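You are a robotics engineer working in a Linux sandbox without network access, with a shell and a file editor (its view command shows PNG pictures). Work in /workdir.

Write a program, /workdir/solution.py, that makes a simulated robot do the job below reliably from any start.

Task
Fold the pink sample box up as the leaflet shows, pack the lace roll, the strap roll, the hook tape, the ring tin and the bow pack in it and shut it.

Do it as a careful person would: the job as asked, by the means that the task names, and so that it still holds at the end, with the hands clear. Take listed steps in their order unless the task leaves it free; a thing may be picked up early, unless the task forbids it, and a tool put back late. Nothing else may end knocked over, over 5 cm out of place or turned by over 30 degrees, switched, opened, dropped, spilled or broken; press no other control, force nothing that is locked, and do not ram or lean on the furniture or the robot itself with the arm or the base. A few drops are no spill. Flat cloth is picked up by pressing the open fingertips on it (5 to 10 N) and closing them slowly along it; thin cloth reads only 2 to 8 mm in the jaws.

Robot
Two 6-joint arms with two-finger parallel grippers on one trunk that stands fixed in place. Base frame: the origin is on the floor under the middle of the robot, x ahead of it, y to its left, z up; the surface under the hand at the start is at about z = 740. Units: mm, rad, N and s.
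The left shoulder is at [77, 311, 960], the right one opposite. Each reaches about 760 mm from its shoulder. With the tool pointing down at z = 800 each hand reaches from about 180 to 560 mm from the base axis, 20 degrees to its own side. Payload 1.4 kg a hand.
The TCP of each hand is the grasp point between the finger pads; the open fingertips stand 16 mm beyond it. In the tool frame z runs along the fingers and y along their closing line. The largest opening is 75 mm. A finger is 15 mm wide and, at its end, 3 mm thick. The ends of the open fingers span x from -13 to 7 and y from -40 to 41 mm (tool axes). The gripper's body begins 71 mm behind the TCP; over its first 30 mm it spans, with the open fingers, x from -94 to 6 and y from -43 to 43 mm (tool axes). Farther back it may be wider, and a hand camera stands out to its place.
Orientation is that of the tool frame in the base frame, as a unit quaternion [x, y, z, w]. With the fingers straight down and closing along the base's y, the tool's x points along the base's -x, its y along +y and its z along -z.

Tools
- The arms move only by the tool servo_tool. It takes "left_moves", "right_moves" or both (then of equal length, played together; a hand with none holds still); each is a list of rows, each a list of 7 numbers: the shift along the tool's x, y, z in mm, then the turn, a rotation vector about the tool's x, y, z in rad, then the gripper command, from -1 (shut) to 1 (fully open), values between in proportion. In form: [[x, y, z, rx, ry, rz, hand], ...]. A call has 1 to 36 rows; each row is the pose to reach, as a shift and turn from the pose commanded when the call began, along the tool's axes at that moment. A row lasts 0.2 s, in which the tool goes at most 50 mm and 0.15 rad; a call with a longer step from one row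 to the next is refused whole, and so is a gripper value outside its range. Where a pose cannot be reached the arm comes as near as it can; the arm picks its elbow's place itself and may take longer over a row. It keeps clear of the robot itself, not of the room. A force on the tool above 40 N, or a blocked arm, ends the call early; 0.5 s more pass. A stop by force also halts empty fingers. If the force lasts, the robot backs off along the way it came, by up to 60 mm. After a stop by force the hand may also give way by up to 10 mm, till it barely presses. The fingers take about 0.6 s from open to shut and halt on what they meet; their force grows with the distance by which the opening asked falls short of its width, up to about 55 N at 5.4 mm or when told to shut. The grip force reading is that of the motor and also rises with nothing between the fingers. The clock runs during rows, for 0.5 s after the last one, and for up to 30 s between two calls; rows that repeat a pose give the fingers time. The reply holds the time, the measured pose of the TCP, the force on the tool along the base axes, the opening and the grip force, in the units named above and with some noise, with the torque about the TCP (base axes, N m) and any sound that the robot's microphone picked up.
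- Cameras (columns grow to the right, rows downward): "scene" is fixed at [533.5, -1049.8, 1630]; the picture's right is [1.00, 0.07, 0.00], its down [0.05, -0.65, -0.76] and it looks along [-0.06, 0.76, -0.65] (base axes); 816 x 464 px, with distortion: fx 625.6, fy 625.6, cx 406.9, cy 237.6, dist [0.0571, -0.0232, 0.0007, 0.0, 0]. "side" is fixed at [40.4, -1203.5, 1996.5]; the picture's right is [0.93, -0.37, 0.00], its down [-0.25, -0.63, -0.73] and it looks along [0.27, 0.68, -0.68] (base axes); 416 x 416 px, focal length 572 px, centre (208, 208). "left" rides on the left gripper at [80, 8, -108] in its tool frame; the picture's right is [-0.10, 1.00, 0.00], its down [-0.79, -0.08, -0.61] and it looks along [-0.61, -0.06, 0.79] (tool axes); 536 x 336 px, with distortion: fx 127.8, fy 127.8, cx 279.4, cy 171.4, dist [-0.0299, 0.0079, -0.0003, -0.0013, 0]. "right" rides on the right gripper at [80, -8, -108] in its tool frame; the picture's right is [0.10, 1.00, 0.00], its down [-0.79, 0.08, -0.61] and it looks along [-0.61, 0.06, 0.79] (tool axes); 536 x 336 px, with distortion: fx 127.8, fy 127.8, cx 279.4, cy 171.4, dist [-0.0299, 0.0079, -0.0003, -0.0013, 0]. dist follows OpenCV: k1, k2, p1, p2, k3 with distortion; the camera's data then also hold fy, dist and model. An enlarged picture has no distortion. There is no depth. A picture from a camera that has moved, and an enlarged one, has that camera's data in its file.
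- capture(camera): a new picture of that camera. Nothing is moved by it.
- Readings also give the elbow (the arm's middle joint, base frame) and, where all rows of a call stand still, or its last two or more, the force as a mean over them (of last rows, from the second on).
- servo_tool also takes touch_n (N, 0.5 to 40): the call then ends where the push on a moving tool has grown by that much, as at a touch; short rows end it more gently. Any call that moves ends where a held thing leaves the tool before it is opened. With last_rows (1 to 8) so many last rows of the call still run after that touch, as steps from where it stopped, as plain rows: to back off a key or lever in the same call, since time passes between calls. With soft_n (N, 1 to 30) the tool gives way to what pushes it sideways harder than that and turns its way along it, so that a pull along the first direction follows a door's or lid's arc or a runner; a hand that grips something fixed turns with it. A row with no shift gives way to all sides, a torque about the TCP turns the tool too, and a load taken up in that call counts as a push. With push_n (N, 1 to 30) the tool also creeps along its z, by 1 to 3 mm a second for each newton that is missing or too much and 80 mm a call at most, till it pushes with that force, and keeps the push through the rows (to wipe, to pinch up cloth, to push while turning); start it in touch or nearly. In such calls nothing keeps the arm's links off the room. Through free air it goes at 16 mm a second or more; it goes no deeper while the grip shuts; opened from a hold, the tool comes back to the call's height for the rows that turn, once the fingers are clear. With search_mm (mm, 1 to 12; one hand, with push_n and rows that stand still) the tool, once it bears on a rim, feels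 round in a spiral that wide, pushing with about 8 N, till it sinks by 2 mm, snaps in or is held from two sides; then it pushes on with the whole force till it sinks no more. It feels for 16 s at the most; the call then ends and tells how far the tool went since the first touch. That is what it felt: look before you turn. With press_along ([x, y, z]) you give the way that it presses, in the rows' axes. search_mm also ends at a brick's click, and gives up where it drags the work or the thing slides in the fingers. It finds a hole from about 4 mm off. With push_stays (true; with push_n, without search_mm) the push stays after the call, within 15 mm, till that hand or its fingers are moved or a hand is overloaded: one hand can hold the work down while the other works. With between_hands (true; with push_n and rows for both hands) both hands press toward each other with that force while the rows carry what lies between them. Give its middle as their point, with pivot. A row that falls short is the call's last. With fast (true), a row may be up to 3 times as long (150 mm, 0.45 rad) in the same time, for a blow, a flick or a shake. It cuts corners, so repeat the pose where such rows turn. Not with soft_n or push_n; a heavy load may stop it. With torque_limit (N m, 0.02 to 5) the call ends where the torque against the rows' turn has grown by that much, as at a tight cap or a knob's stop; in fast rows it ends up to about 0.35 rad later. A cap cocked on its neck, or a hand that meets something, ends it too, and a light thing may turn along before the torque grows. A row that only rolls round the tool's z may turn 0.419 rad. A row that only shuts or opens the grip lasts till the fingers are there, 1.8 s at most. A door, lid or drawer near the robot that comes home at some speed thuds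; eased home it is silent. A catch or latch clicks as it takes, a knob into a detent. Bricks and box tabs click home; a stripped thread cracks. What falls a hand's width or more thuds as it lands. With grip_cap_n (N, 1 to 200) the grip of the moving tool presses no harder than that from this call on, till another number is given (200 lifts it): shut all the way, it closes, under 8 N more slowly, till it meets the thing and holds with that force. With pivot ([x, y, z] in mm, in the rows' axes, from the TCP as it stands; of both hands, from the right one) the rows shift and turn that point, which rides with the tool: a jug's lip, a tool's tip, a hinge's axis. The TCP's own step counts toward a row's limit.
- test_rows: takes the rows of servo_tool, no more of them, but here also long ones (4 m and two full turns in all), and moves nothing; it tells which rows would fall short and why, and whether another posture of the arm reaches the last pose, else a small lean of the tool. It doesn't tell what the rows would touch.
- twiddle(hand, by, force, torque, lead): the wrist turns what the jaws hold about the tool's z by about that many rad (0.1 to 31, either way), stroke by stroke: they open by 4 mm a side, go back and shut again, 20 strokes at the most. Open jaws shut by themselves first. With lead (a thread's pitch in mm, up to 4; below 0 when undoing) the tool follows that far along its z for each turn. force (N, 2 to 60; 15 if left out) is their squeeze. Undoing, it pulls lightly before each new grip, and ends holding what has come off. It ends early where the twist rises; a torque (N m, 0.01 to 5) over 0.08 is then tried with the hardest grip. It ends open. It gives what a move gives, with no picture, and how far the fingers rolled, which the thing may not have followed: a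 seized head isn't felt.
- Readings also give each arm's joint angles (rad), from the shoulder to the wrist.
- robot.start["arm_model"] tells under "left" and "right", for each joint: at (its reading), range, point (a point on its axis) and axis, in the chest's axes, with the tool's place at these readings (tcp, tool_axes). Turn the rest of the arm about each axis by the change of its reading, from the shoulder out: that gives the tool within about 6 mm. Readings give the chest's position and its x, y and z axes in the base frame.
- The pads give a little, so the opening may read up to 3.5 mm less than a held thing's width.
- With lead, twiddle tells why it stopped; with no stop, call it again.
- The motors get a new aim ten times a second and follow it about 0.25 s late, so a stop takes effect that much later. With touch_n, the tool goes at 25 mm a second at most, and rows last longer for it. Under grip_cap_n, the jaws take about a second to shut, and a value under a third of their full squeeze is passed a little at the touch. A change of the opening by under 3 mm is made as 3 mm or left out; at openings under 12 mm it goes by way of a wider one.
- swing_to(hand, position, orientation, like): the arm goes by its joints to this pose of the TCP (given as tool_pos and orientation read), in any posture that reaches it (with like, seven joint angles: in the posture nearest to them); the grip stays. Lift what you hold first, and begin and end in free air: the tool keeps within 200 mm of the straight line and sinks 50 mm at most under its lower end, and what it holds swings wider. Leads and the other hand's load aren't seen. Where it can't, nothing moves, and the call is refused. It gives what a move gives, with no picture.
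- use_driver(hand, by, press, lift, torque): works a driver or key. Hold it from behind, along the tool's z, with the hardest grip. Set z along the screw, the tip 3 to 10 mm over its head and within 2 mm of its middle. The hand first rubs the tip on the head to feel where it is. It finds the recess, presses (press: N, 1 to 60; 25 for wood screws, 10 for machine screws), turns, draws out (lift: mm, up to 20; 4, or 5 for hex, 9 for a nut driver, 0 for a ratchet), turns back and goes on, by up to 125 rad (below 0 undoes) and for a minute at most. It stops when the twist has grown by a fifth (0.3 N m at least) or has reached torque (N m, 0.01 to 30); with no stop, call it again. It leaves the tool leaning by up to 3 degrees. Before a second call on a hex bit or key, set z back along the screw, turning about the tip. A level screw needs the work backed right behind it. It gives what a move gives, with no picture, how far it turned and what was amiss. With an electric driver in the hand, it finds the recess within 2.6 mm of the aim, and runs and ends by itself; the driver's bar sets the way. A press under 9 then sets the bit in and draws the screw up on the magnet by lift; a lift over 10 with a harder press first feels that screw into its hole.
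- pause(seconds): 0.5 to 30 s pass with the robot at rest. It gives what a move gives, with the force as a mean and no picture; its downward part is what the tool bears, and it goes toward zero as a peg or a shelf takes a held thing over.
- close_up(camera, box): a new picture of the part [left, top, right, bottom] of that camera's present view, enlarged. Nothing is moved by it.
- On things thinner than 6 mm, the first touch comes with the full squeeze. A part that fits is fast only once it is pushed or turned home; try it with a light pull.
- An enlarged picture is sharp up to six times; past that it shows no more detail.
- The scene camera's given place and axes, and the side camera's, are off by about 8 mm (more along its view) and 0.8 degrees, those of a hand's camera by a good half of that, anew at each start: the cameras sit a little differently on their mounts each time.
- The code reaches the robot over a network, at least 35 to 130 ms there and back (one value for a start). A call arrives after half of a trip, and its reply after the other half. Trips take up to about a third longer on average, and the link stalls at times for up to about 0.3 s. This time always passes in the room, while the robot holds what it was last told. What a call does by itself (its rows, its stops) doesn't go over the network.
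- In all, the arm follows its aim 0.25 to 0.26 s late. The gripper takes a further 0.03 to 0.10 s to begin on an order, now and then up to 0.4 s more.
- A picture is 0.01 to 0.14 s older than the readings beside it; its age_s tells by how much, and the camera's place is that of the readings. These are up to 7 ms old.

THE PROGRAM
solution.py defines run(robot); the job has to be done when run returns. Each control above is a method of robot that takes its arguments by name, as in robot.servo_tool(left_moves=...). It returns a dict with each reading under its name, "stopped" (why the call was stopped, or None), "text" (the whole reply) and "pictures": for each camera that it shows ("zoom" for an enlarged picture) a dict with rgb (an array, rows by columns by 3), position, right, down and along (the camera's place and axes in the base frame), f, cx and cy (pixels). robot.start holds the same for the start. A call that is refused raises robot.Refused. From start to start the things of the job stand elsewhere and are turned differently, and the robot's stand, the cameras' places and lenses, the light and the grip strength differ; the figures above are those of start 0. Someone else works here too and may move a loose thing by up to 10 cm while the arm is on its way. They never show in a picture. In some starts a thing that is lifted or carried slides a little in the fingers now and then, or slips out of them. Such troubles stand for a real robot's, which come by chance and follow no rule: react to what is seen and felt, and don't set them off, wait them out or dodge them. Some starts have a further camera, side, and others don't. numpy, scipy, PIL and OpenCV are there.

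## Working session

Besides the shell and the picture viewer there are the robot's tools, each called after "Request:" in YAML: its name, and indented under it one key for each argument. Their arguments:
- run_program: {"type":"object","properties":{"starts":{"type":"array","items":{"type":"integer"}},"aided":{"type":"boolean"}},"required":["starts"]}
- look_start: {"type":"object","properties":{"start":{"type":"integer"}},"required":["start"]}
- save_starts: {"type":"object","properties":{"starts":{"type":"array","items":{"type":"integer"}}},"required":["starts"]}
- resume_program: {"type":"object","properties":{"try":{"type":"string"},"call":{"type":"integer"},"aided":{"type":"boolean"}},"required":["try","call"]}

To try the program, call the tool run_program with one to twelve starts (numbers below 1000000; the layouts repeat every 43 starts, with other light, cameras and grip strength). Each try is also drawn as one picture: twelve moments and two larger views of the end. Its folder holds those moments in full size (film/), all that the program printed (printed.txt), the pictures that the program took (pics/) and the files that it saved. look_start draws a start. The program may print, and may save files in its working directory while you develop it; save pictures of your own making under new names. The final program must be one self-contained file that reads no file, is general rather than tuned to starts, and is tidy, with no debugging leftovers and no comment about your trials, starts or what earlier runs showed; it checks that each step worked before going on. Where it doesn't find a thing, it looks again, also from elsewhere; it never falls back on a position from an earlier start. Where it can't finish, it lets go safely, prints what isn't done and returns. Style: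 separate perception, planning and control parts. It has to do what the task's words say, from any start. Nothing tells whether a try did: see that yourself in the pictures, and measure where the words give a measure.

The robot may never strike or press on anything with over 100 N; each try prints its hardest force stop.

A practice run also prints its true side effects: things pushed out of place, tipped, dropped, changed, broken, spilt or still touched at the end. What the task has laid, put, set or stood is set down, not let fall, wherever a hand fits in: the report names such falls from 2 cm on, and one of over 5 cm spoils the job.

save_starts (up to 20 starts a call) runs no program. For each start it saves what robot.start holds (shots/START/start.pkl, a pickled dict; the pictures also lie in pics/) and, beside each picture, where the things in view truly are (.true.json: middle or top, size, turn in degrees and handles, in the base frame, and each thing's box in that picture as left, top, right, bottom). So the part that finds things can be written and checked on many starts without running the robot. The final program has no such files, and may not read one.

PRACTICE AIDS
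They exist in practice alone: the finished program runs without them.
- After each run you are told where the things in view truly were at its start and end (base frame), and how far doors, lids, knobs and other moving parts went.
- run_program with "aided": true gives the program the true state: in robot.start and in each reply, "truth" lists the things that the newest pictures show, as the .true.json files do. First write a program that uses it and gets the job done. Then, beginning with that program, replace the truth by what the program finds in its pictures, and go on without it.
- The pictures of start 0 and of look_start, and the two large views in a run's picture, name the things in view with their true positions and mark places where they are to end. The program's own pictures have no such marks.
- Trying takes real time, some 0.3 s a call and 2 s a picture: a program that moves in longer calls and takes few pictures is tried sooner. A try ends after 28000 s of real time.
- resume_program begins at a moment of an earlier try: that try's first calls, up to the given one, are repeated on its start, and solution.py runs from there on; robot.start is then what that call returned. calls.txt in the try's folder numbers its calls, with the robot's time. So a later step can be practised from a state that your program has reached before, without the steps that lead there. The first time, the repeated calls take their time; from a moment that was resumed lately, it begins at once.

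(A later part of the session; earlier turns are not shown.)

```bash
cd /workdir; ls src runs/057_start8 runs/057_start8/* | head -70; wc -l src/*; grep -v ' blank . True' runs/057_start3/log.txt | cut -c1-150
```

```text
runs/057_start8/calls.txt
runs/057_start8/film.png
runs/057_start8/log.pkl
runs/057_start8/log.txt
runs/057_start8/printed.txt
runs/057_start8/solution.py

runs/057_start8:
calls.txt
film
film.png
log.pkl
log.txt
pics
printed.txt
solution.py

runs/057_start8/film:
00_0s.png
01_27s.png
02_59s.png
03_89s.png
04_120s.png
05_150s.png
06_181s.png
07_223s.png
08_276s.png
09_343s.png
10_426s.png
11_526s.png

runs/057_start8/pics:
000_left.json
000_left.png
000_right.json
000_right.png
000_scene.json
000_scene.png
000_side.json
000_side.png
005_zoom.json
005_zoom.png
006_zoom.json
006_zoom.png
007_zoom.json
007_zoom.png
009_zoom.json
009_zoom.png
010_zoom.json
010_zoom.png
011_zoom.json
011_zoom.png
014_zoom.json
014_zoom.png
015_zoom.json
015_zoom.png
016_zoom.json
016_zoom.png
018_zoom.json
018_zoom.png
019_zoom.json
019_zoom.png
020_zoom.json
020_zoom.png
024_zoom.json
024_zoom.png
026_zoom.json
026_zoom.png
029_zoom.json
029_zoom.png
   97 src/a_geom.py
  189 src/b_model.py
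  157 src/d_control.py
  398 src/e_plan.py
  354 src/f_job.py
   81 src/t_truth.py
 1276 total
19/15s  room True 222.5891660022537 [-622.5  567.5] 622.5891660022537 [-336   81] [[-0.01, -0.03], [-0.02, -0.02]]
47/73s  blank r False 
68/116s  room True 212.7063682132757 [-630.  565.] 608.7063682132757 [-342   78] [[-0.01, -0.03], [-0.02, -0.02]]
68/116s  things lace [-1.6 -0.3] 0.71; strap [-3.6 -3.3] 0.56; hook [2.3 0.6] 0.78; ring [ 2.6 -0. ] 0.79; bow [1.5 1.8] -1 0.87
68/116s == state: bending up the right side
68/116s >> raise_panel Straddle(l name=right side side=-1 lean=-12 along=56) 55 128 cost 0.8
72/127s  see l  0.98/169/0.06 (454 11 -175)  | err [2.  1.4 0.2] 0.0  0.1s
84/147s  see l  0.98/119/0.06 (454 10 -175) rs=16 | err [2.  0.4 0.7] -0.1  0.2s
95/167s  see l  0.98/116/0.06 (458 9 -175) rs=31 | err [1.7 0.3 0.3] 0.3 rs:+2 0.1s
105/185s  see l  0.98/108/0.07 (457 9 -175) rs=57 | err [ 2.6 -0.1  0.3] 0.6  0.2s
105/185s   reached peak 128
107/187s == state: creasing the right side
107/187s >> overfold Overfold(l name=right side side=-1 lean=-16 along=56) 88 cost 1.3
109/189s  see l  0.99/129/0.06 (457 10 -175)  | err [ 2.8  1.6 -0.1] 0.7  0.1s
120/213s  see l  0.98/106/0.07 (462 10 -176) rs=71 | err [3.7 2.4 0. ] 1.0  0.1s
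130/235s  see l  0.97/109/0.06 (462 11 -176) rs=82 | err [3.1 1.8 0.2] 0.5  0.1s
140/258s  see l  0.88/103/0.07 (462 12 -176) rs=86 | err [3.1 3.4 0.1] 0.4 rfe:+6 rbe:+6 0.1s
142/260s == state: bending up the left side
142/260s best_place from cost 51.1: (array([350.,  80.]), -160) ['lace roll', 'strap roll'] 2s
142/260s >> transfer Grasp(l lean=0 turn=80) Grasp(l lean=0 turn=100) cost 0.4
145/265s  spot 0.77 lace [3.4 1.7] moved [5. 2.]
161/288s  spot 0.78 lace [2.6 0.3] moved [ 2. -2.]
161/288s >> transfer Grasp(l lean=0 turn=100) Grasp(l lean=0 turn=100) cost 0.7
165/293s  spot 0.47 strap [0.4 2.7] moved [4. 6.]
165/293s TROUBLE the strap roll is not where it should be [(74.9, array([1.2, 0.1, 1.3])), (74.9, array([0.4, 0.2, 0.1]))]
180/306s  see l  0.97/225/0.05 (456 10 -176)  | err [-3.6  1.1 -0.1] 0.8 rfe:+6 rbe:+5 0.1s
180/306s  see r  0.98/210/0.08 (455 10 -176)  | err [-3.9  0.8 -0.2] 0.8 rfe:+6 rbe:+5 0.2s
180/306s  things lace [-1.4 -0.7] 0.65; strap [-2.6 -6.3] 0.50; hook [ 2.3 -0.4] 0.77; ring [ 2.6 -0. ] 0.79; bow [4.5 1.8] -1 0.85
180/306s >> transfer Grasp(l lean=0 turn=100) Grasp(l lean=0 turn=100) cost 0.7
184/314s  spot 0.47 strap [0.4 1.7] moved [3. 8.]
184/314s TROUBLE the strap roll is not where it should be [(74.9, array([ 1.1, -0.3,  0.5])), (74.9, array([ 0.6, -0.5,  0.7]))]
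199/328s  see l  0.97/223/0.04 (456 9 -176)  | err [-3.5  0.6 -0.1] 0.8 rfe:+5 rbe:+4 0.1s
199/328s  see r  0.99/213/0.05 (456 9 -176)  | err [-3.4  0.2  0.1] 0.6 rfe:+5 rbe:+4 0.1s
199/328s  things lace [-1.4 -0.7] 0.65; strap [-2.6 -3.3] 0.56; hook [ 2.3 -0.4] 0.78; ring [ 2.6 -1. ] 0.79; bow [3.5 1.8] -1 0.84
199/328s >> transfer Grasp(l lean=0 turn=100) Grasp(l lean=0 turn=100) cost 0.7
203/336s  spot 0.52 strap [1.4 2.7] moved [4. 6.]
215/354s  spot 0.67 strap [2.1 0.9] moved [ 2. -4.]
215/354s >> draw Clasp(l name=right side side=-1 lean=10 along=-30) cost 0.0
218/359s  see l  0.98/111/0.14 (461 11 -176)  | err [2.2 2.3 0.7] 0.8 rfe:+5 rbe:+4 0.2s
227/374s  see l  0.97/113/0.07 (352 77 -159)  | err [0.8 0.5 1.1] 1.4 rfe:+5 rbe:+4 0.0s
227/374s >> raise_panel Straddle(l name=left side side=1 lean=0 along=0) 55 128 cost 0.3
229/376s  see l  0.98/136/0.01 (353 76 -160)  | err [ 1.9 -0.8  0.6] 0.9  0.1s
240/394s  see l  0.94/69/0.00 (354 81 -160) ls=12 | err [1.7 4.8 0.3] 0.7 ls:+8 0.2s
248/407s  see l  0.93/67/0.01 (356 76 -159)  | err [ 3.2 -0.4  0.6] 1.1 ls:-6 0.1s
258/424s  see l  0.94/73/0.00 (351 76 -159) rbe=-3 ls=28 | err [2.9 1.  0.4] 0.4 ls:-4 0.1s
269/443s  see l  1.00/75/0.00 (349 75 -159) ls=53 | err [-0.1  0.4 -0.3] 0.6 ls:-4 0.2s
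269/443s   reached peak 128
280/462s  see l  0.98/78/0.00 (350 78 -159) ls=64 | err [-0.4  3.5 -0.5] 0.7 ls:-5 0.1s
280/462s   reached peak 136
282/464s == state: creasing the left side
282/464s >> overfold Overfold(l name=left side side=1 lean=0 along=0) 88 cost 0.1
284/465s  see l  0.94/106/0.01 (352 74 -159)  | err [ 1.4 -0.7 -0.3] 0.3 rfe:+3 ls:-4 0.1s
294/487s  see l  0.92/70/0.00 (352 76 -159) ls=79 | err [ 0.9  1.6 -0.2] 0.5 ls:-3 0.1s
304/508s  see l  0.90/81/0.01 (354 77 -159) ls=84 | err [2.4 2.6 0.4] 0.3 lfe:+6 lbe:+5 0.1s
314/528s  see l  0.89/91/0.01 (354 76 -159) ls=87 | err [2.4 1.6 0.3] 0.4 lfe:+9 lbe:+8 0.1s
316/530s == state: folding in the left front ear
316/530s >> fold_ear Roll(l name=left front ear side=1 lean=0 first=0) Hold(r lean=0 spot=(-40, 160) turn=330 tilt=0) cost 0.0
319/539s  see r  0.97/114/0.01 (354 75 -160)  | err [ 2.3 -0.1 -0.2] -0.5 rbe:+3 lbe:+8 0.0s
324/547s  see l  0.89/107/0.01 (356 77 -160) rfe=-4 lfe=-4 | err [4.3 2.5 1.3] -0.3 ls:+2 lfe:+5 lbe:+8 0.0s
337/572s  see l  0.99/103/0.02 (354 75 -160) lfe=82 | err [ 1.2 -0.9  0.3] 0.7 lbe:+8 0.1s
337/572s == state: folding in the right back ear
337/572s >> fold_ear Roll(r name=right back ear side=-1 lean=0 first=10) Hold(l lean=0 spot=(-40, -150) turn=0 tilt=0) cost 0.6
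340/578s  see l  0.98/112/0.03 (354 75 -160)  | err [ 1.5 -0.7  0.5] 0.8 rfe:+2 lbe:+7 0.0s
345/586s  see r  0.96/110/0.04 (352 78 -160) rbe=-6 | err [-0.6  2.   0.4] 0.6 rfe:+2 0.0s
358/612s  see r  1.01/203/0.04 (349 77 -160) rbe=87 | err [-2.1  0.9  0.2] 0.3  0.1s
358/612s == state: folding in the right front ear
358/612s == state: folding in the right front ear
```

```bash
cd /workdir; sed -n 1,175p src/f_job.py; grep -n "class Straddle" -A62 src/e_plan.py
```

```text
# ---------------------------------------------------------------------------
# The job
# ---------------------------------------------------------------------------

class Job:
    def __init__(self, rig, eyes):
        self.rig, self.eyes, self.room = rig, eyes, eyes.room
        self.planner = Planner(self.room)

    @property
    def carton(self):
        return self.eyes.carton

    def choose(self, moves, what, other=None, spare=None):
        move, cost = self.planner.best(moves, self.carton, other, spare)
        self.planner.cost(move.arm, move.stages(self.carton), other, spare=spare)
        print("plan", what, move.arm.side, {k: v for k, v in vars(move).items() if k in ("side", "lean", "along", "spot", "turn", "tilt", "first")},
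              {k: round(float(v), 1) for k, v in self.planner.worst.items() if v > 0.1})
        if cost > Planner.UNFIT:
            raise Trouble("no clear posture for the " + what)
        return move

    # -- moving about --

    def rise(self, arm, height=85):
        self.rig.move({arm: [Aim(arm.pose_at(self.planner.raised(arm, arm.aim.tool, height)))]}, step=30)

    def travel(self, arm, aim):
        """Up, across and down to an aim."""
        rig, other = self.rig, self.rig.other(arm)
        way, cost = self.planner.route(arm, arm.aim.tool, aim.tool, self.carton, self.planner.envelope(other, other.aim))
        if cost > 3: print("route", round(cost, 1), self.planner.worst)
        done = rig.move({arm: [Aim(arm.pose_at(way[0]))]}, step=30) if np.abs(way[0] - arm.q).max() > 0.03 else True
        done = done and rig.move({arm: [Aim(arm.pose_at(q), aim.width) for q in way[1:]]}, step=38, swing=True)
        if not (done and rig.move({arm: [aim]}, step=25, hold=1)):
            raise Trouble("the %s arm did not get through" % arm.side)

    def park(self, arm):
        home = pose(frame(-Z, x=[-0.5, -0.8 * arm.sign, 0]), [230, 560 * arm.sign, 930])
        if np.linalg.norm(arm.aim.tool[:3, 3] - home[:3, 3]) > 30:
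            arm.bias[:] = 0
            self.travel(arm, Aim(home))

    # -- folding with one hand --

    def stroke(self, grip, tilt, squeeze, dip=3):
        """Pinch the panel's edge and tilt the hand about the standing finger. True if the jaws then lie flat on it."""
        rig, arm, carton, press = self.rig, grip.arm, self.carton, grip.press
        rest = grip.rest(carton)
        inset = grip.inset(rest)
        rig.move({arm: [grip.stand(carton, -dip, inset, 6 + dip, 75, ask=75)]}, step=15, hold=1)
        rig.settle(arm)
        rig.move({arm: [grip.stand(carton, -dip, inset, 0, 75), grip.stand(carton, -dip, inset, 0, 75, press)]}, step=10, hold=1)
        rig.move({arm: [grip.stand(carton, -dip, inset, 0, grip.span(rest, 0), press, ask=0)]}, hold=4, grip_cap_n=squeeze * grip.effort)
        slack = arm.width - grip.span(rest, 0)
        print('slack', round(slack, 1), end=' ')
        if slack < -12:
            tilt = 0
        else:
            rig.move({arm: [grip.stand(carton, t, inset, 0, grip.span(rest, t) + slack, press) for t in np.linspace(0, tilt, 8)]},
                     step=12, turn=0.08)
            self.eyes.look("tilt", arm)
        flush = inset * cosd(tilt) + 2
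        if tilt and rest > 14 and len(grip.panels) == 1:
            if arm.width < grip.span(rest, tilt) + slack - 4:
                rig.move({arm: [grip.stand(carton, tilt, inset, 0, flush, press)]}, step=8, hold=3)
            if 1.5 < arm.width < flush + 7:
                rig.move({arm: [grip.clasp(carton, 90 + tilt, 14, 5)]}, step=15, hold=3)
                if 1.2 < arm.width < 5:
                    return True
        rig.move({arm: [grip.stand(carton, tilt, inset, 0, 75, press, ask=75)] * 3}, step=8)
        rig.move({arm: [grip.stand(carton, tilt, inset, 0, 75), grip.stand(carton, tilt - 4, inset, 8, 75),
                        grip.stand(carton, 0, inset, 12, 75)]}, step=22, turn=0.1)
        return False

    def fold_up(self, name, dwell=10, last=139):
        rig = self.rig
        grip = self.choose(Straddle.options(rig.arms, name), name)
        arm = grip.arm
        self.park(rig.other(arm))
        self.travel(arm, grip.stand(self.carton, -3, grip.inset(self.carton.folds[name]), 30, 75, ask=75))
        for attempt in range(7):
            rest = self.carton.folds[name]
            if self.stroke(grip, 26 if rest < 8 else 32, 11 if rest < 24 else 12, dip=3 + 2 * min(attempt, 2) * (rest < 4)):
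                break
            self.eyes.look("free", arm)
        else:
            raise Trouble("the %s would not come up" % name)
        carton = self.eyes.look("flush", arm)
        rig.move({arm: [grip.clasp(carton, 125, 14, 5, ask=0), grip.clasp(carton, last, 14, 5)]}, step=12, turn=0.1, hold=2, grip_cap_n=30)
        self.eyes.look("over", arm)
        rig.wait(dwell)
        rig.move({arm: [grip.clasp(carton, a, 14, p) for a, p in ((120, 4), (100, 2), (88, 0))]}, step=12, turn=0.1)
        rig.move({arm: [grip.clasp(carton, 88, 14, ask=25), grip.clasp(carton, 88, 14), grip.clasp(carton, 88, 60)]}, step=20)
        self.eyes.look("done", arm)

    def overfold(self, name, wanted=88):
        """Press a standing panel so far over that it springs back to the wanted angle."""
        rig = self.rig
        grip = self.choose(Overfold.options(rig.arms, name), name)
        arm, inset, tilt = grip.arm, grip.INSET, grip.TILT
        self.park(rig.other(arm))
        self.travel(arm, grip.stand(self.carton, 10, inset, 45, 75, ask=75))
        peak = wanted / 0.66 + 18
        for attempt in range(4):
            carton = self.carton
            rig.move({arm: [grip.stand(carton, 10, inset, 6, 75, ask=75)]}, step=15, hold=1)
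            rig.settle(arm)
            rig.move({arm: [grip.stand(carton, 10, inset, 0, 75), grip.stand(carton, 10, inset, 0, 75, grip.press)]}, step=10, hold=1)
            widths = np.linspace(70, grip.opening(90 + tilt), 7)
            rig.move({arm: [grip.stand(carton, t, inset, 0, w, grip.press, ask=w) for t, w in zip(np.linspace(10, tilt, 7), widths)]},
                     step=8, turn=0.06, grip_cap_n=30)
            self.eyes.look("flush", arm)
            rig.move({arm: [grip.stand(carton, tilt, inset, 0, w, grip.press, ask=w - 2)
                            for w in np.linspace(widths[-1], grip.opening(peak), 4)[1:] for _ in range(2)]}, step=8, hold=4)
            self.eyes.look("over", arm)
            rig.wait(3)
            rig.move({arm: [grip.stand(carton, t, inset, 0, w, grip.press, ask=w) for t, w in zip(np.linspace(tilt, 15, 7), np.linspace(32, 75, 7))]},
                     step=8, turn=0.08)
            rig.move({arm: [grip.stand(carton, 12, inset, 0, 75), grip.stand(carton, 10, inset, 12, 75)]}, step=20)
            rest = self.eyes.look("free", arm).folds[name]
            if rest > wanted - 2:
                break
            peak += min(8, (wanted - rest) / 0.66)
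        self.rise(arm)

    def curl_strip(self):
        """Bend the front strip's edge up so far that a finger gets under it."""
        rig = self.rig
        grip = self.choose(Straddle.options(rig.arms, "wall top"), "front strip")
        arm = grip.arm
        self.park(rig.other(arm))
        self.travel(arm, grip.stand(self.carton, -3, grip.inset(grip.rest(self.carton)), 30, 75, ask=75))
        for attempt in range(4):
            self.stroke(grip, 28 if attempt == 0 else 32, 11)
            self.eyes.look("free", arm, "side", 130)
            if grip.rest(self.carton) > 20:
                return
        raise Trouble("the front strip would not come up")

    def slide(self, place):
        """Take a standing wall between the fingers and draw the box to this place."""
        rig = self.rig
        walls = [name for name in ("right side", "left side") if self.carton.folds[name] > 60]
        draw = self.choose([Draw(Straddle(arm, name, side, lean, along, 22), place) for arm in rig.arms for name in walls
                            for side in (1, -1) for lean in range(-30, 31, 10) for along in (-30, 0, 30)], "slide")
        arm, grip, carton = draw.arm, draw.grip, self.carton
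        angle = carton.folds[grip.name]
        self.park(rig.other(arm))
        self.travel(arm, grip.clasp(carton, angle, 60, ask=30))
        rig.settle(arm, 1.5)
        rig.move({arm: [grip.clasp(carton, angle, 18)]}, step=15, hold=1)
        rig.grip(arm, 0, hold=3, grip_cap_n=20)
        rig.move({arm: [grip.clasp(Carton(place, carton.folds), angle, 18)]}, step=10, turn=0.06, hold=1)
        rig.grip(arm, 25, hold=2)
        self.rise(arm)
        self.eyes.look("slid", arm)

    # -- folding with two hands --

    def hold_down(self, hold):
        arm = hold.arm
        self.travel(arm, hold.aim(self.carton, 8))
        self.rig.settle(arm, 2)
        self.rig.move({arm: [hold.aim(self.carton), hold.aim(self.carton, 0, hold.press)]}, step=10, hold=1)

    def let_up(self, hold):
        self.rig.move({hold.arm: [hold.aim(self.carton), hold.aim(self.carton, 15)]}, step=18)

    def nearer_arm(self, direction):
        """The arm on the side of the box to which this direction of the box points."""
        return self.rig.arms[int((self.carton.place[:3, :3] @ direction)[1] < 0)]

    def pair(self, moves, holds, what):
129:class Straddle:
130-    """One hand across a crease: one finger stands on the parent panel, the other lifts the edge."""
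131-
132-    def __init__(self, arm, name, side, lean, along, press):
133-        self.arm, self.name, self.side, self.lean, self.along = arm, name, side, lean, along
134-        self.effort = 1.3 if name == "lid flap" else 1.08 if "wing" in name else 1      # short, wide panels are stiffer
135-        self.press = press * self.effort
136-        self.panels = (name, "inner wall") if name == "wall top" else (name,)
137-        self.depth = sum(PANELS[panel].depth for panel in self.panels)
138-        self.dislike = abs(lean) / 60 + (lean / 24) ** 2 + abs(along) / 300 + (22 - press) / 8
139-
140-    def rest(self, carton):
141-        return sum(carton.folds[panel] for panel in self.panels)
142-
143-    def axes(self, out, tilt):
144-        return frame(out * sind(tilt) - Z * cosd(tilt), y=(out * cosd(tilt) + Z * sind(tilt)) * self.side) \
145-            @ rot(self.lean * DEG * Y)
146-
147-    def stand(self, carton, tilt, inset, height, width, press=0, ask=None):
148-        """The inner fingertip `inset` inside the crease and `height` over the card."""
149-        crease, out, _ = crease_of(carton, self.name, self.along)
150-        axes = self.axes(out, tilt)
151-        tip = np.array([5 * np.clip(-10 * axes[2, 0], -1, 1), -self.side * width / 2, 16])
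152-        return aim_tip(axes, crease - out * inset + Z * (CARD / 2 + height), ask, -Z * press if press else None, tip)
153-
154-    def clasp(self, carton, angle, radius, press=0, ask=None):
155-        """The fingers flat on both faces of the panel, their tips `radius` from the crease."""
156-        crease, out, _ = crease_of(carton, self.name, self.along)
157-        point = crease + radius * (out * cosd(angle) + Z * sind(angle))
158-        return aim_tip(self.axes(out, angle - 90), point, ask, -Z * press if press else None)
159-
160-    def inset(self, rest):
161-        return min(68 - self.depth * cosd(rest), 0.7 * self.depth)
162-
163-    def span(self, rest, tilt):
164-        """The opening at which the edge stays where it met the outer finger."""
165-        inset = self.inset(rest)
166-        rise = min(0.85, (max(0, self.depth * sind(rest) - 2) + inset * sind(tilt)) / self.depth)
167-        return self.depth * np.sqrt(1 - rise ** 2) + inset * cosd(tilt)
168-
169-    def stages(self, carton):
170-        touch = self.panels + (PANELS[self.name].parent,)
171-        rest = self.rest(carton)
172-        return [Stage(self.stand(carton, -2, self.inset(rest), 0, 75, self.press), carton, touch, 75),
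173-                Stage(self.stand(carton, 32, self.inset(rest), 0, 45, self.press), carton, touch, 45),
174-                Stage(self.clasp(carton, 137, 14, 5), carton, touch, 10)][:4 - len(self.panels)]
175-
176-    @classmethod
177-    def options(cls, arms, name):
178-        reach = 25 if "wing" in name or name == "wall top" else 56
179-        return [cls(arm, name, side, lean, along * reach, press)
180-                for arm in arms for side in (1, -1) for lean in range(-30, 31, 6)
181-                for along in (-1, -0.5, 0, 0.5, 1) for press in (22, 19.5)]
182-
183-
184-class Overfold(Straddle):
185-    """The same grip from farther inside: the outer fingertip passes over the crease and presses the panel down."""
186-
187-    INSET, TILT = 48, 32
188-
189-    def opening(self, angle):
190-        beyond = (angle - 90 - self.TILT) * DEG
191-        return self.INSET * (cosd(self.TILT) - sind(self.TILT) * np.tan(beyond)) + CARD / 2 / np.cos(beyond)
```

View /workdir/runs/057_start8/film.png

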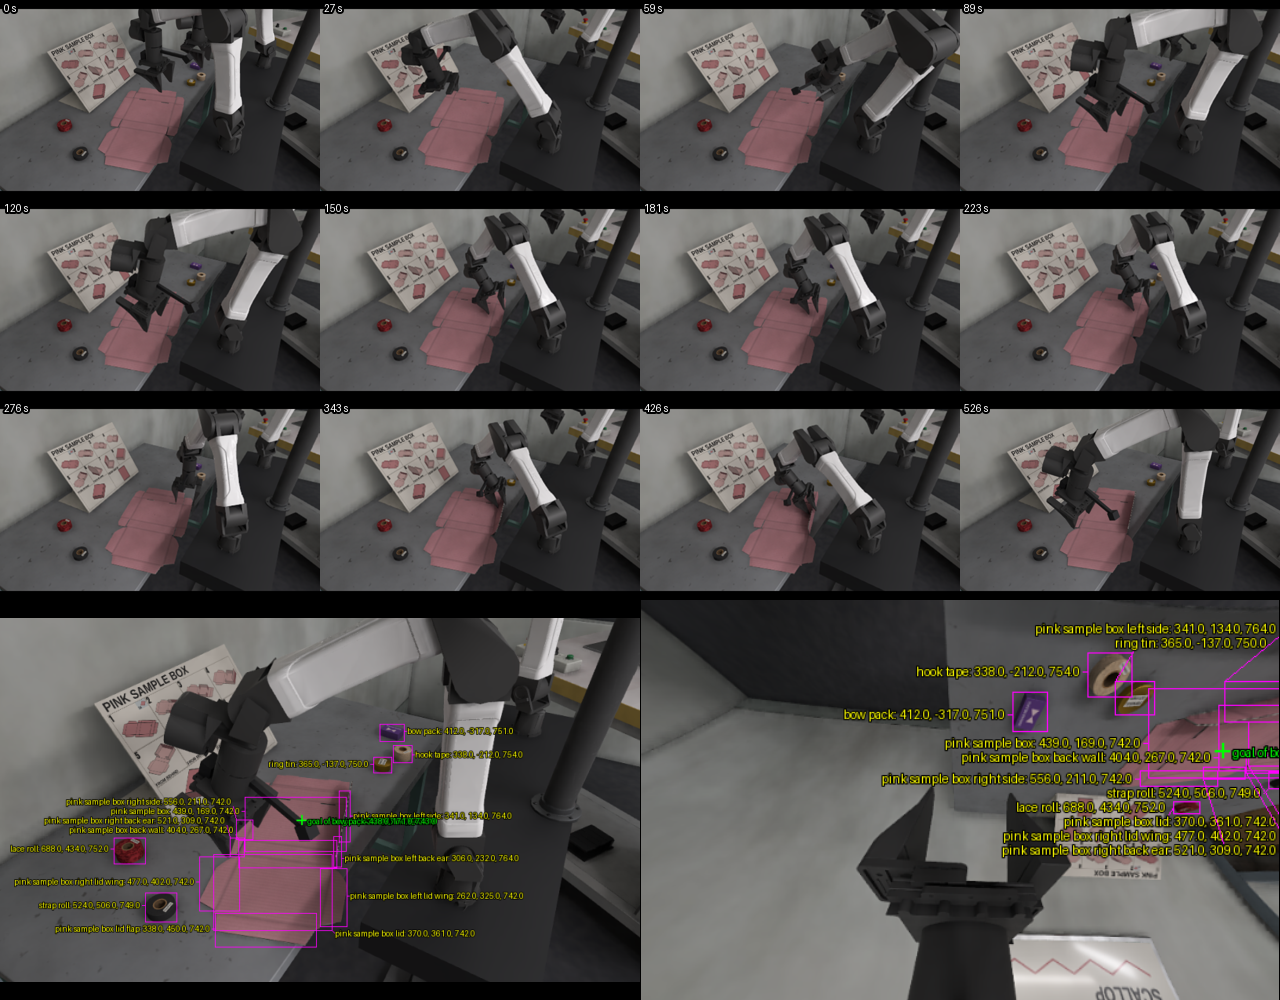

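```bash
cd /workdir; sed -n 68,100p runs/057_start8/calls.txt | cut -c1-260; cat runs/057_start8/printed.txt | cut -c1-200; cat n/c_see.py | sed -n 1,140p
```

```text
68 122.7 s servo_tool
69 122.8 s close_up
70 124.3 s servo_tool
71 125.5 s servo_tool
72 126.7 s servo_tool
73 129.1 s servo_tool
74 130.7 s servo_tool
75 132.9 s servo_tool
76 134.3 s servo_tool
77 136.8 s servo_tool
78 136.9 s close_up
79 138.3 s servo_tool
80 139.5 s servo_tool
81 140.7 s servo_tool
82 141.9 s servo_tool
83 144.4 s servo_tool
84 146.0 s servo_tool
85 148.6 s servo_tool
86 150.0 s servo_tool
87 152.6 s servo_tool
88 152.7 s close_up
89 154.1 s servo_tool
90 155.2 s servo_tool
91 156.4 s servo_tool
92 157.6 s servo_tool
93 160.3 s servo_tool
94 161.9 s servo_tool
95 163.3 s servo_tool
96 165.3 s servo_tool
97 165.4 s close_up
98 166.4 s servo_tool
99 167.4 s servo_tool
100 168.4 s servo_tool
bending up the left side: a move ended early: stopped in row 7 (left hand): the force on the tool passed its limit at 40 N (the readings are from after the stop); the commanded pose is now the measure
creasing the left side: a move ended early: stopped in row 10 (left hand): the held thing left the tool; the commanded pose is now the measured one; trying again
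bending up the right side: a move ended early: out of reach; trying again
374/525s FAILED bending up the right side Trouble('the lace roll is not in sight')


# ---------------------------------------------------------------------------
# Perception: pictures from the hands' cameras
# ---------------------------------------------------------------------------

# Colours as (log red/green, log blue/green), with the table as grey.
COLOURS = {"table": (0, 0), "card": (0.35, 0.05), "lace roll": (0.82, 0.04), "bow pack": (0.34, 0.6),
           "ring tin": (0.21, -0.62), "hook tape": (0.14, -0.17)}


def gripper_parts(width):
    """The gripper as its camera sees it: convex parts, by their corners in the tool frame."""
    finger = [(8, -1, 17), (8, 4, 17), (-8, -1, 17), (-8, 4, 17), (8, -1, -70), (8, 25, -62), (-90, -1, -70),
              (-90, 12, -70), (-50, 16, -45)]
    body = [(x, y, z) for x in (8, -94) for y in (-46, 46) for z in (-68, -100)]
    wrist = [(x, y, z) for x in (-5, -85) for y in (-40, 40) for z in (-100, -125)]
    return [[(x, side * (width / 2 + y), z) for x, y, z in finger] for side in (1, -1)] + [body, wrist]


class Camera:
    """A hand's camera, for one of its pictures and at the arm's readings of that time."""

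    def __init__(self, picture, arm):
        self.arm, self.q, self.shape = arm, arm.q, picture["rgb"].shape[:2]
        self.f, self.centre = picture["f"], np.array([picture["cx"], picture["cy"]])
        axes = Rotation.from_matrix(np.stack([picture[key] for key in ("right", "down", "along")], 1)).as_matrix()
        self.seat = inverse(arm.reading) @ pose(axes, picture["position"])
        self.put(arm.pose_at(arm.q))

    def put(self, tool):
        self.tool, self.camera = tool, tool @ self.seat @ self.arm.eye
        return self

    def project(self, points):
        """Pixels and depths."""
        local = apply(inverse(self.camera), points)
        return self.f * local[..., :2] / np.maximum(local[..., 2:], 1) + self.centre, local[..., 2]

    def rays(self, pixels):
        flat = (pixels - self.centre) / self.f
        return np.concatenate([flat, np.ones_like(flat[..., :1])], -1) @ self.camera[:3, :3].T

    def in_clear_field(self, points):
        """Which points show in the part of the picture that the gripper leaves free."""
        pixels, depths = self.project(points)
        aside, down = np.moveaxis((pixels - self.centre) / self.f, -1, 0)
        return (depths > 40) & (np.abs(aside) < 1.7) & (down > -1.25) & (down < np.where(np.abs(aside) > 0.75, 0.5, -0.05))

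    def box_around(self, points):
        """The part of the picture that holds these points, to be enlarged."""
        size = np.array(self.shape[::-1])
        pixels = np.clip(self.project(points)[0], 0, size * [1, 0.75])
        middle, half = (pixels.max(0) + pixels.min(0)) / 2, (pixels.max(0) - pixels.min(0)) / 2 + 25
        half = size * np.clip(np.max(half / size), 0.22, 0.42)
        middle = np.clip(middle, half, size - half)
        return [int(v) for v in (*(middle - half), *(middle + half))]


class View(Camera):
    """An undistorted picture, with the parts that the robot itself covers masked out."""

    def __init__(self, picture, arm):
        super().__init__(picture, arm)
        self.rgb = cv2.GaussianBlur(picture["rgb"].astype(np.float32), (0, 0), 0.7)
        self.free = np.ones(self.shape, np.uint8)
        for part in gripper_parts(arm.width):
            self.cover(apply(self.tool, part), 0.045 * self.f)
        self.renew()

    def renew(self):
        """Take the arm's present calibration and its camera's colour cast into account."""
        self.put(self.arm.pose_at(self.q))
        logs = np.log(self.rgb + 6)
        self.chroma = logs[..., ::2] - logs[..., 1:2] - self.arm.cast.astype(np.float32)
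        self.brightness = logs.mean(2)
        red, blue = np.moveaxis(self.chroma, 2, 0)
        foreign = np.maximum(np.abs(blue - 0.04) - 0.17, red - 0.75)
        self.pink = np.clip((red - 0.04) / 0.26, 0, 1) * np.clip(1 - foreign / 0.1, 0, 1)
        return self

    def balance(self):
        """Learn the camera's colour cast from the greyish parts of the picture."""
        greyish = (length(self.chroma) < 0.2) & (self.free > 0) & (self.brightness > np.median(self.brightness))
        self.arm.cast = self.arm.cast + np.median(self.chroma[greyish], 0)
        return self.renew()

    def without(self, things):
        """The same view with these things masked out."""
        view = copy.copy(self)
        view.free = self.free.copy()
        for thing in things:
            if thing.place is not None:
                view.cover(thing.corners(), 4)
        return view

    def cover(self, corners, margin):
        """Leave a convex body out of account."""
        pixels, depths = self.project(corners)
        if depths.min() > 5:
            hull = cv2.convexHull(np.int32(np.clip(pixels, -5000, 5000)))
            cv2.fillConvexPoly(self.free, hull, 0)
            cv2.polylines(self.free, [hull], True, 0, int(2 * margin) + 1)

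    def cover_balls(self, balls):
        around = unit([v for v in itertools.product((-1, 0, 1), repeat=3) if any(v)])
        for ball in balls:
            self.cover(ball[:3] + ball[3] * around, 2)

    def sample(self, image, pixels):
        """The image's values at these pixels (an array of rows); NaN where nothing can be seen."""
        u, v = np.moveaxis(pixels.astype(np.float32), -1, 0)
        values = cv2.remap(image, u, v, cv2.INTER_LINEAR, borderMode=cv2.BORDER_REPLICATE)
        values[cv2.remap(self.free, u, v, cv2.INTER_NEAREST) == 0] = np.nan
        return values

    def from_above(self, image, points):
        pixels, depths = self.project(points)
        return self.sample(image, np.where(depths[..., None] > 20, pixels, -9))


def plane_grid(xs, ys, height):
    return np.stack(np.broadcast_arrays(xs[:, None], ys[None, :], float(height)), -1)


def match(scores, template):
    """How well (-1 to 1) a square template fits a map of scores, centred at each of its cells."""
    padded = np.pad(scores, len(template) // 2)
    return cv2.matchTemplate(padded, template.astype(np.float32), cv2.TM_CCORR) / np.abs(template).sum()


def with_rim(shape, width):
    """A template of a shape (1) with a rim (-1) around it."""
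    grown = cv2.dilate(shape.astype(np.uint8), cv2.getStructuringElement(cv2.MORPH_ELLIPSE, (2 * width + 1,) * 2))
    return 2.0 * shape - grown


# ---------------------------------------------------------------------------
# Perception: the carton, by the edges of its panels
# ---------------------------------------------------------------------------
```

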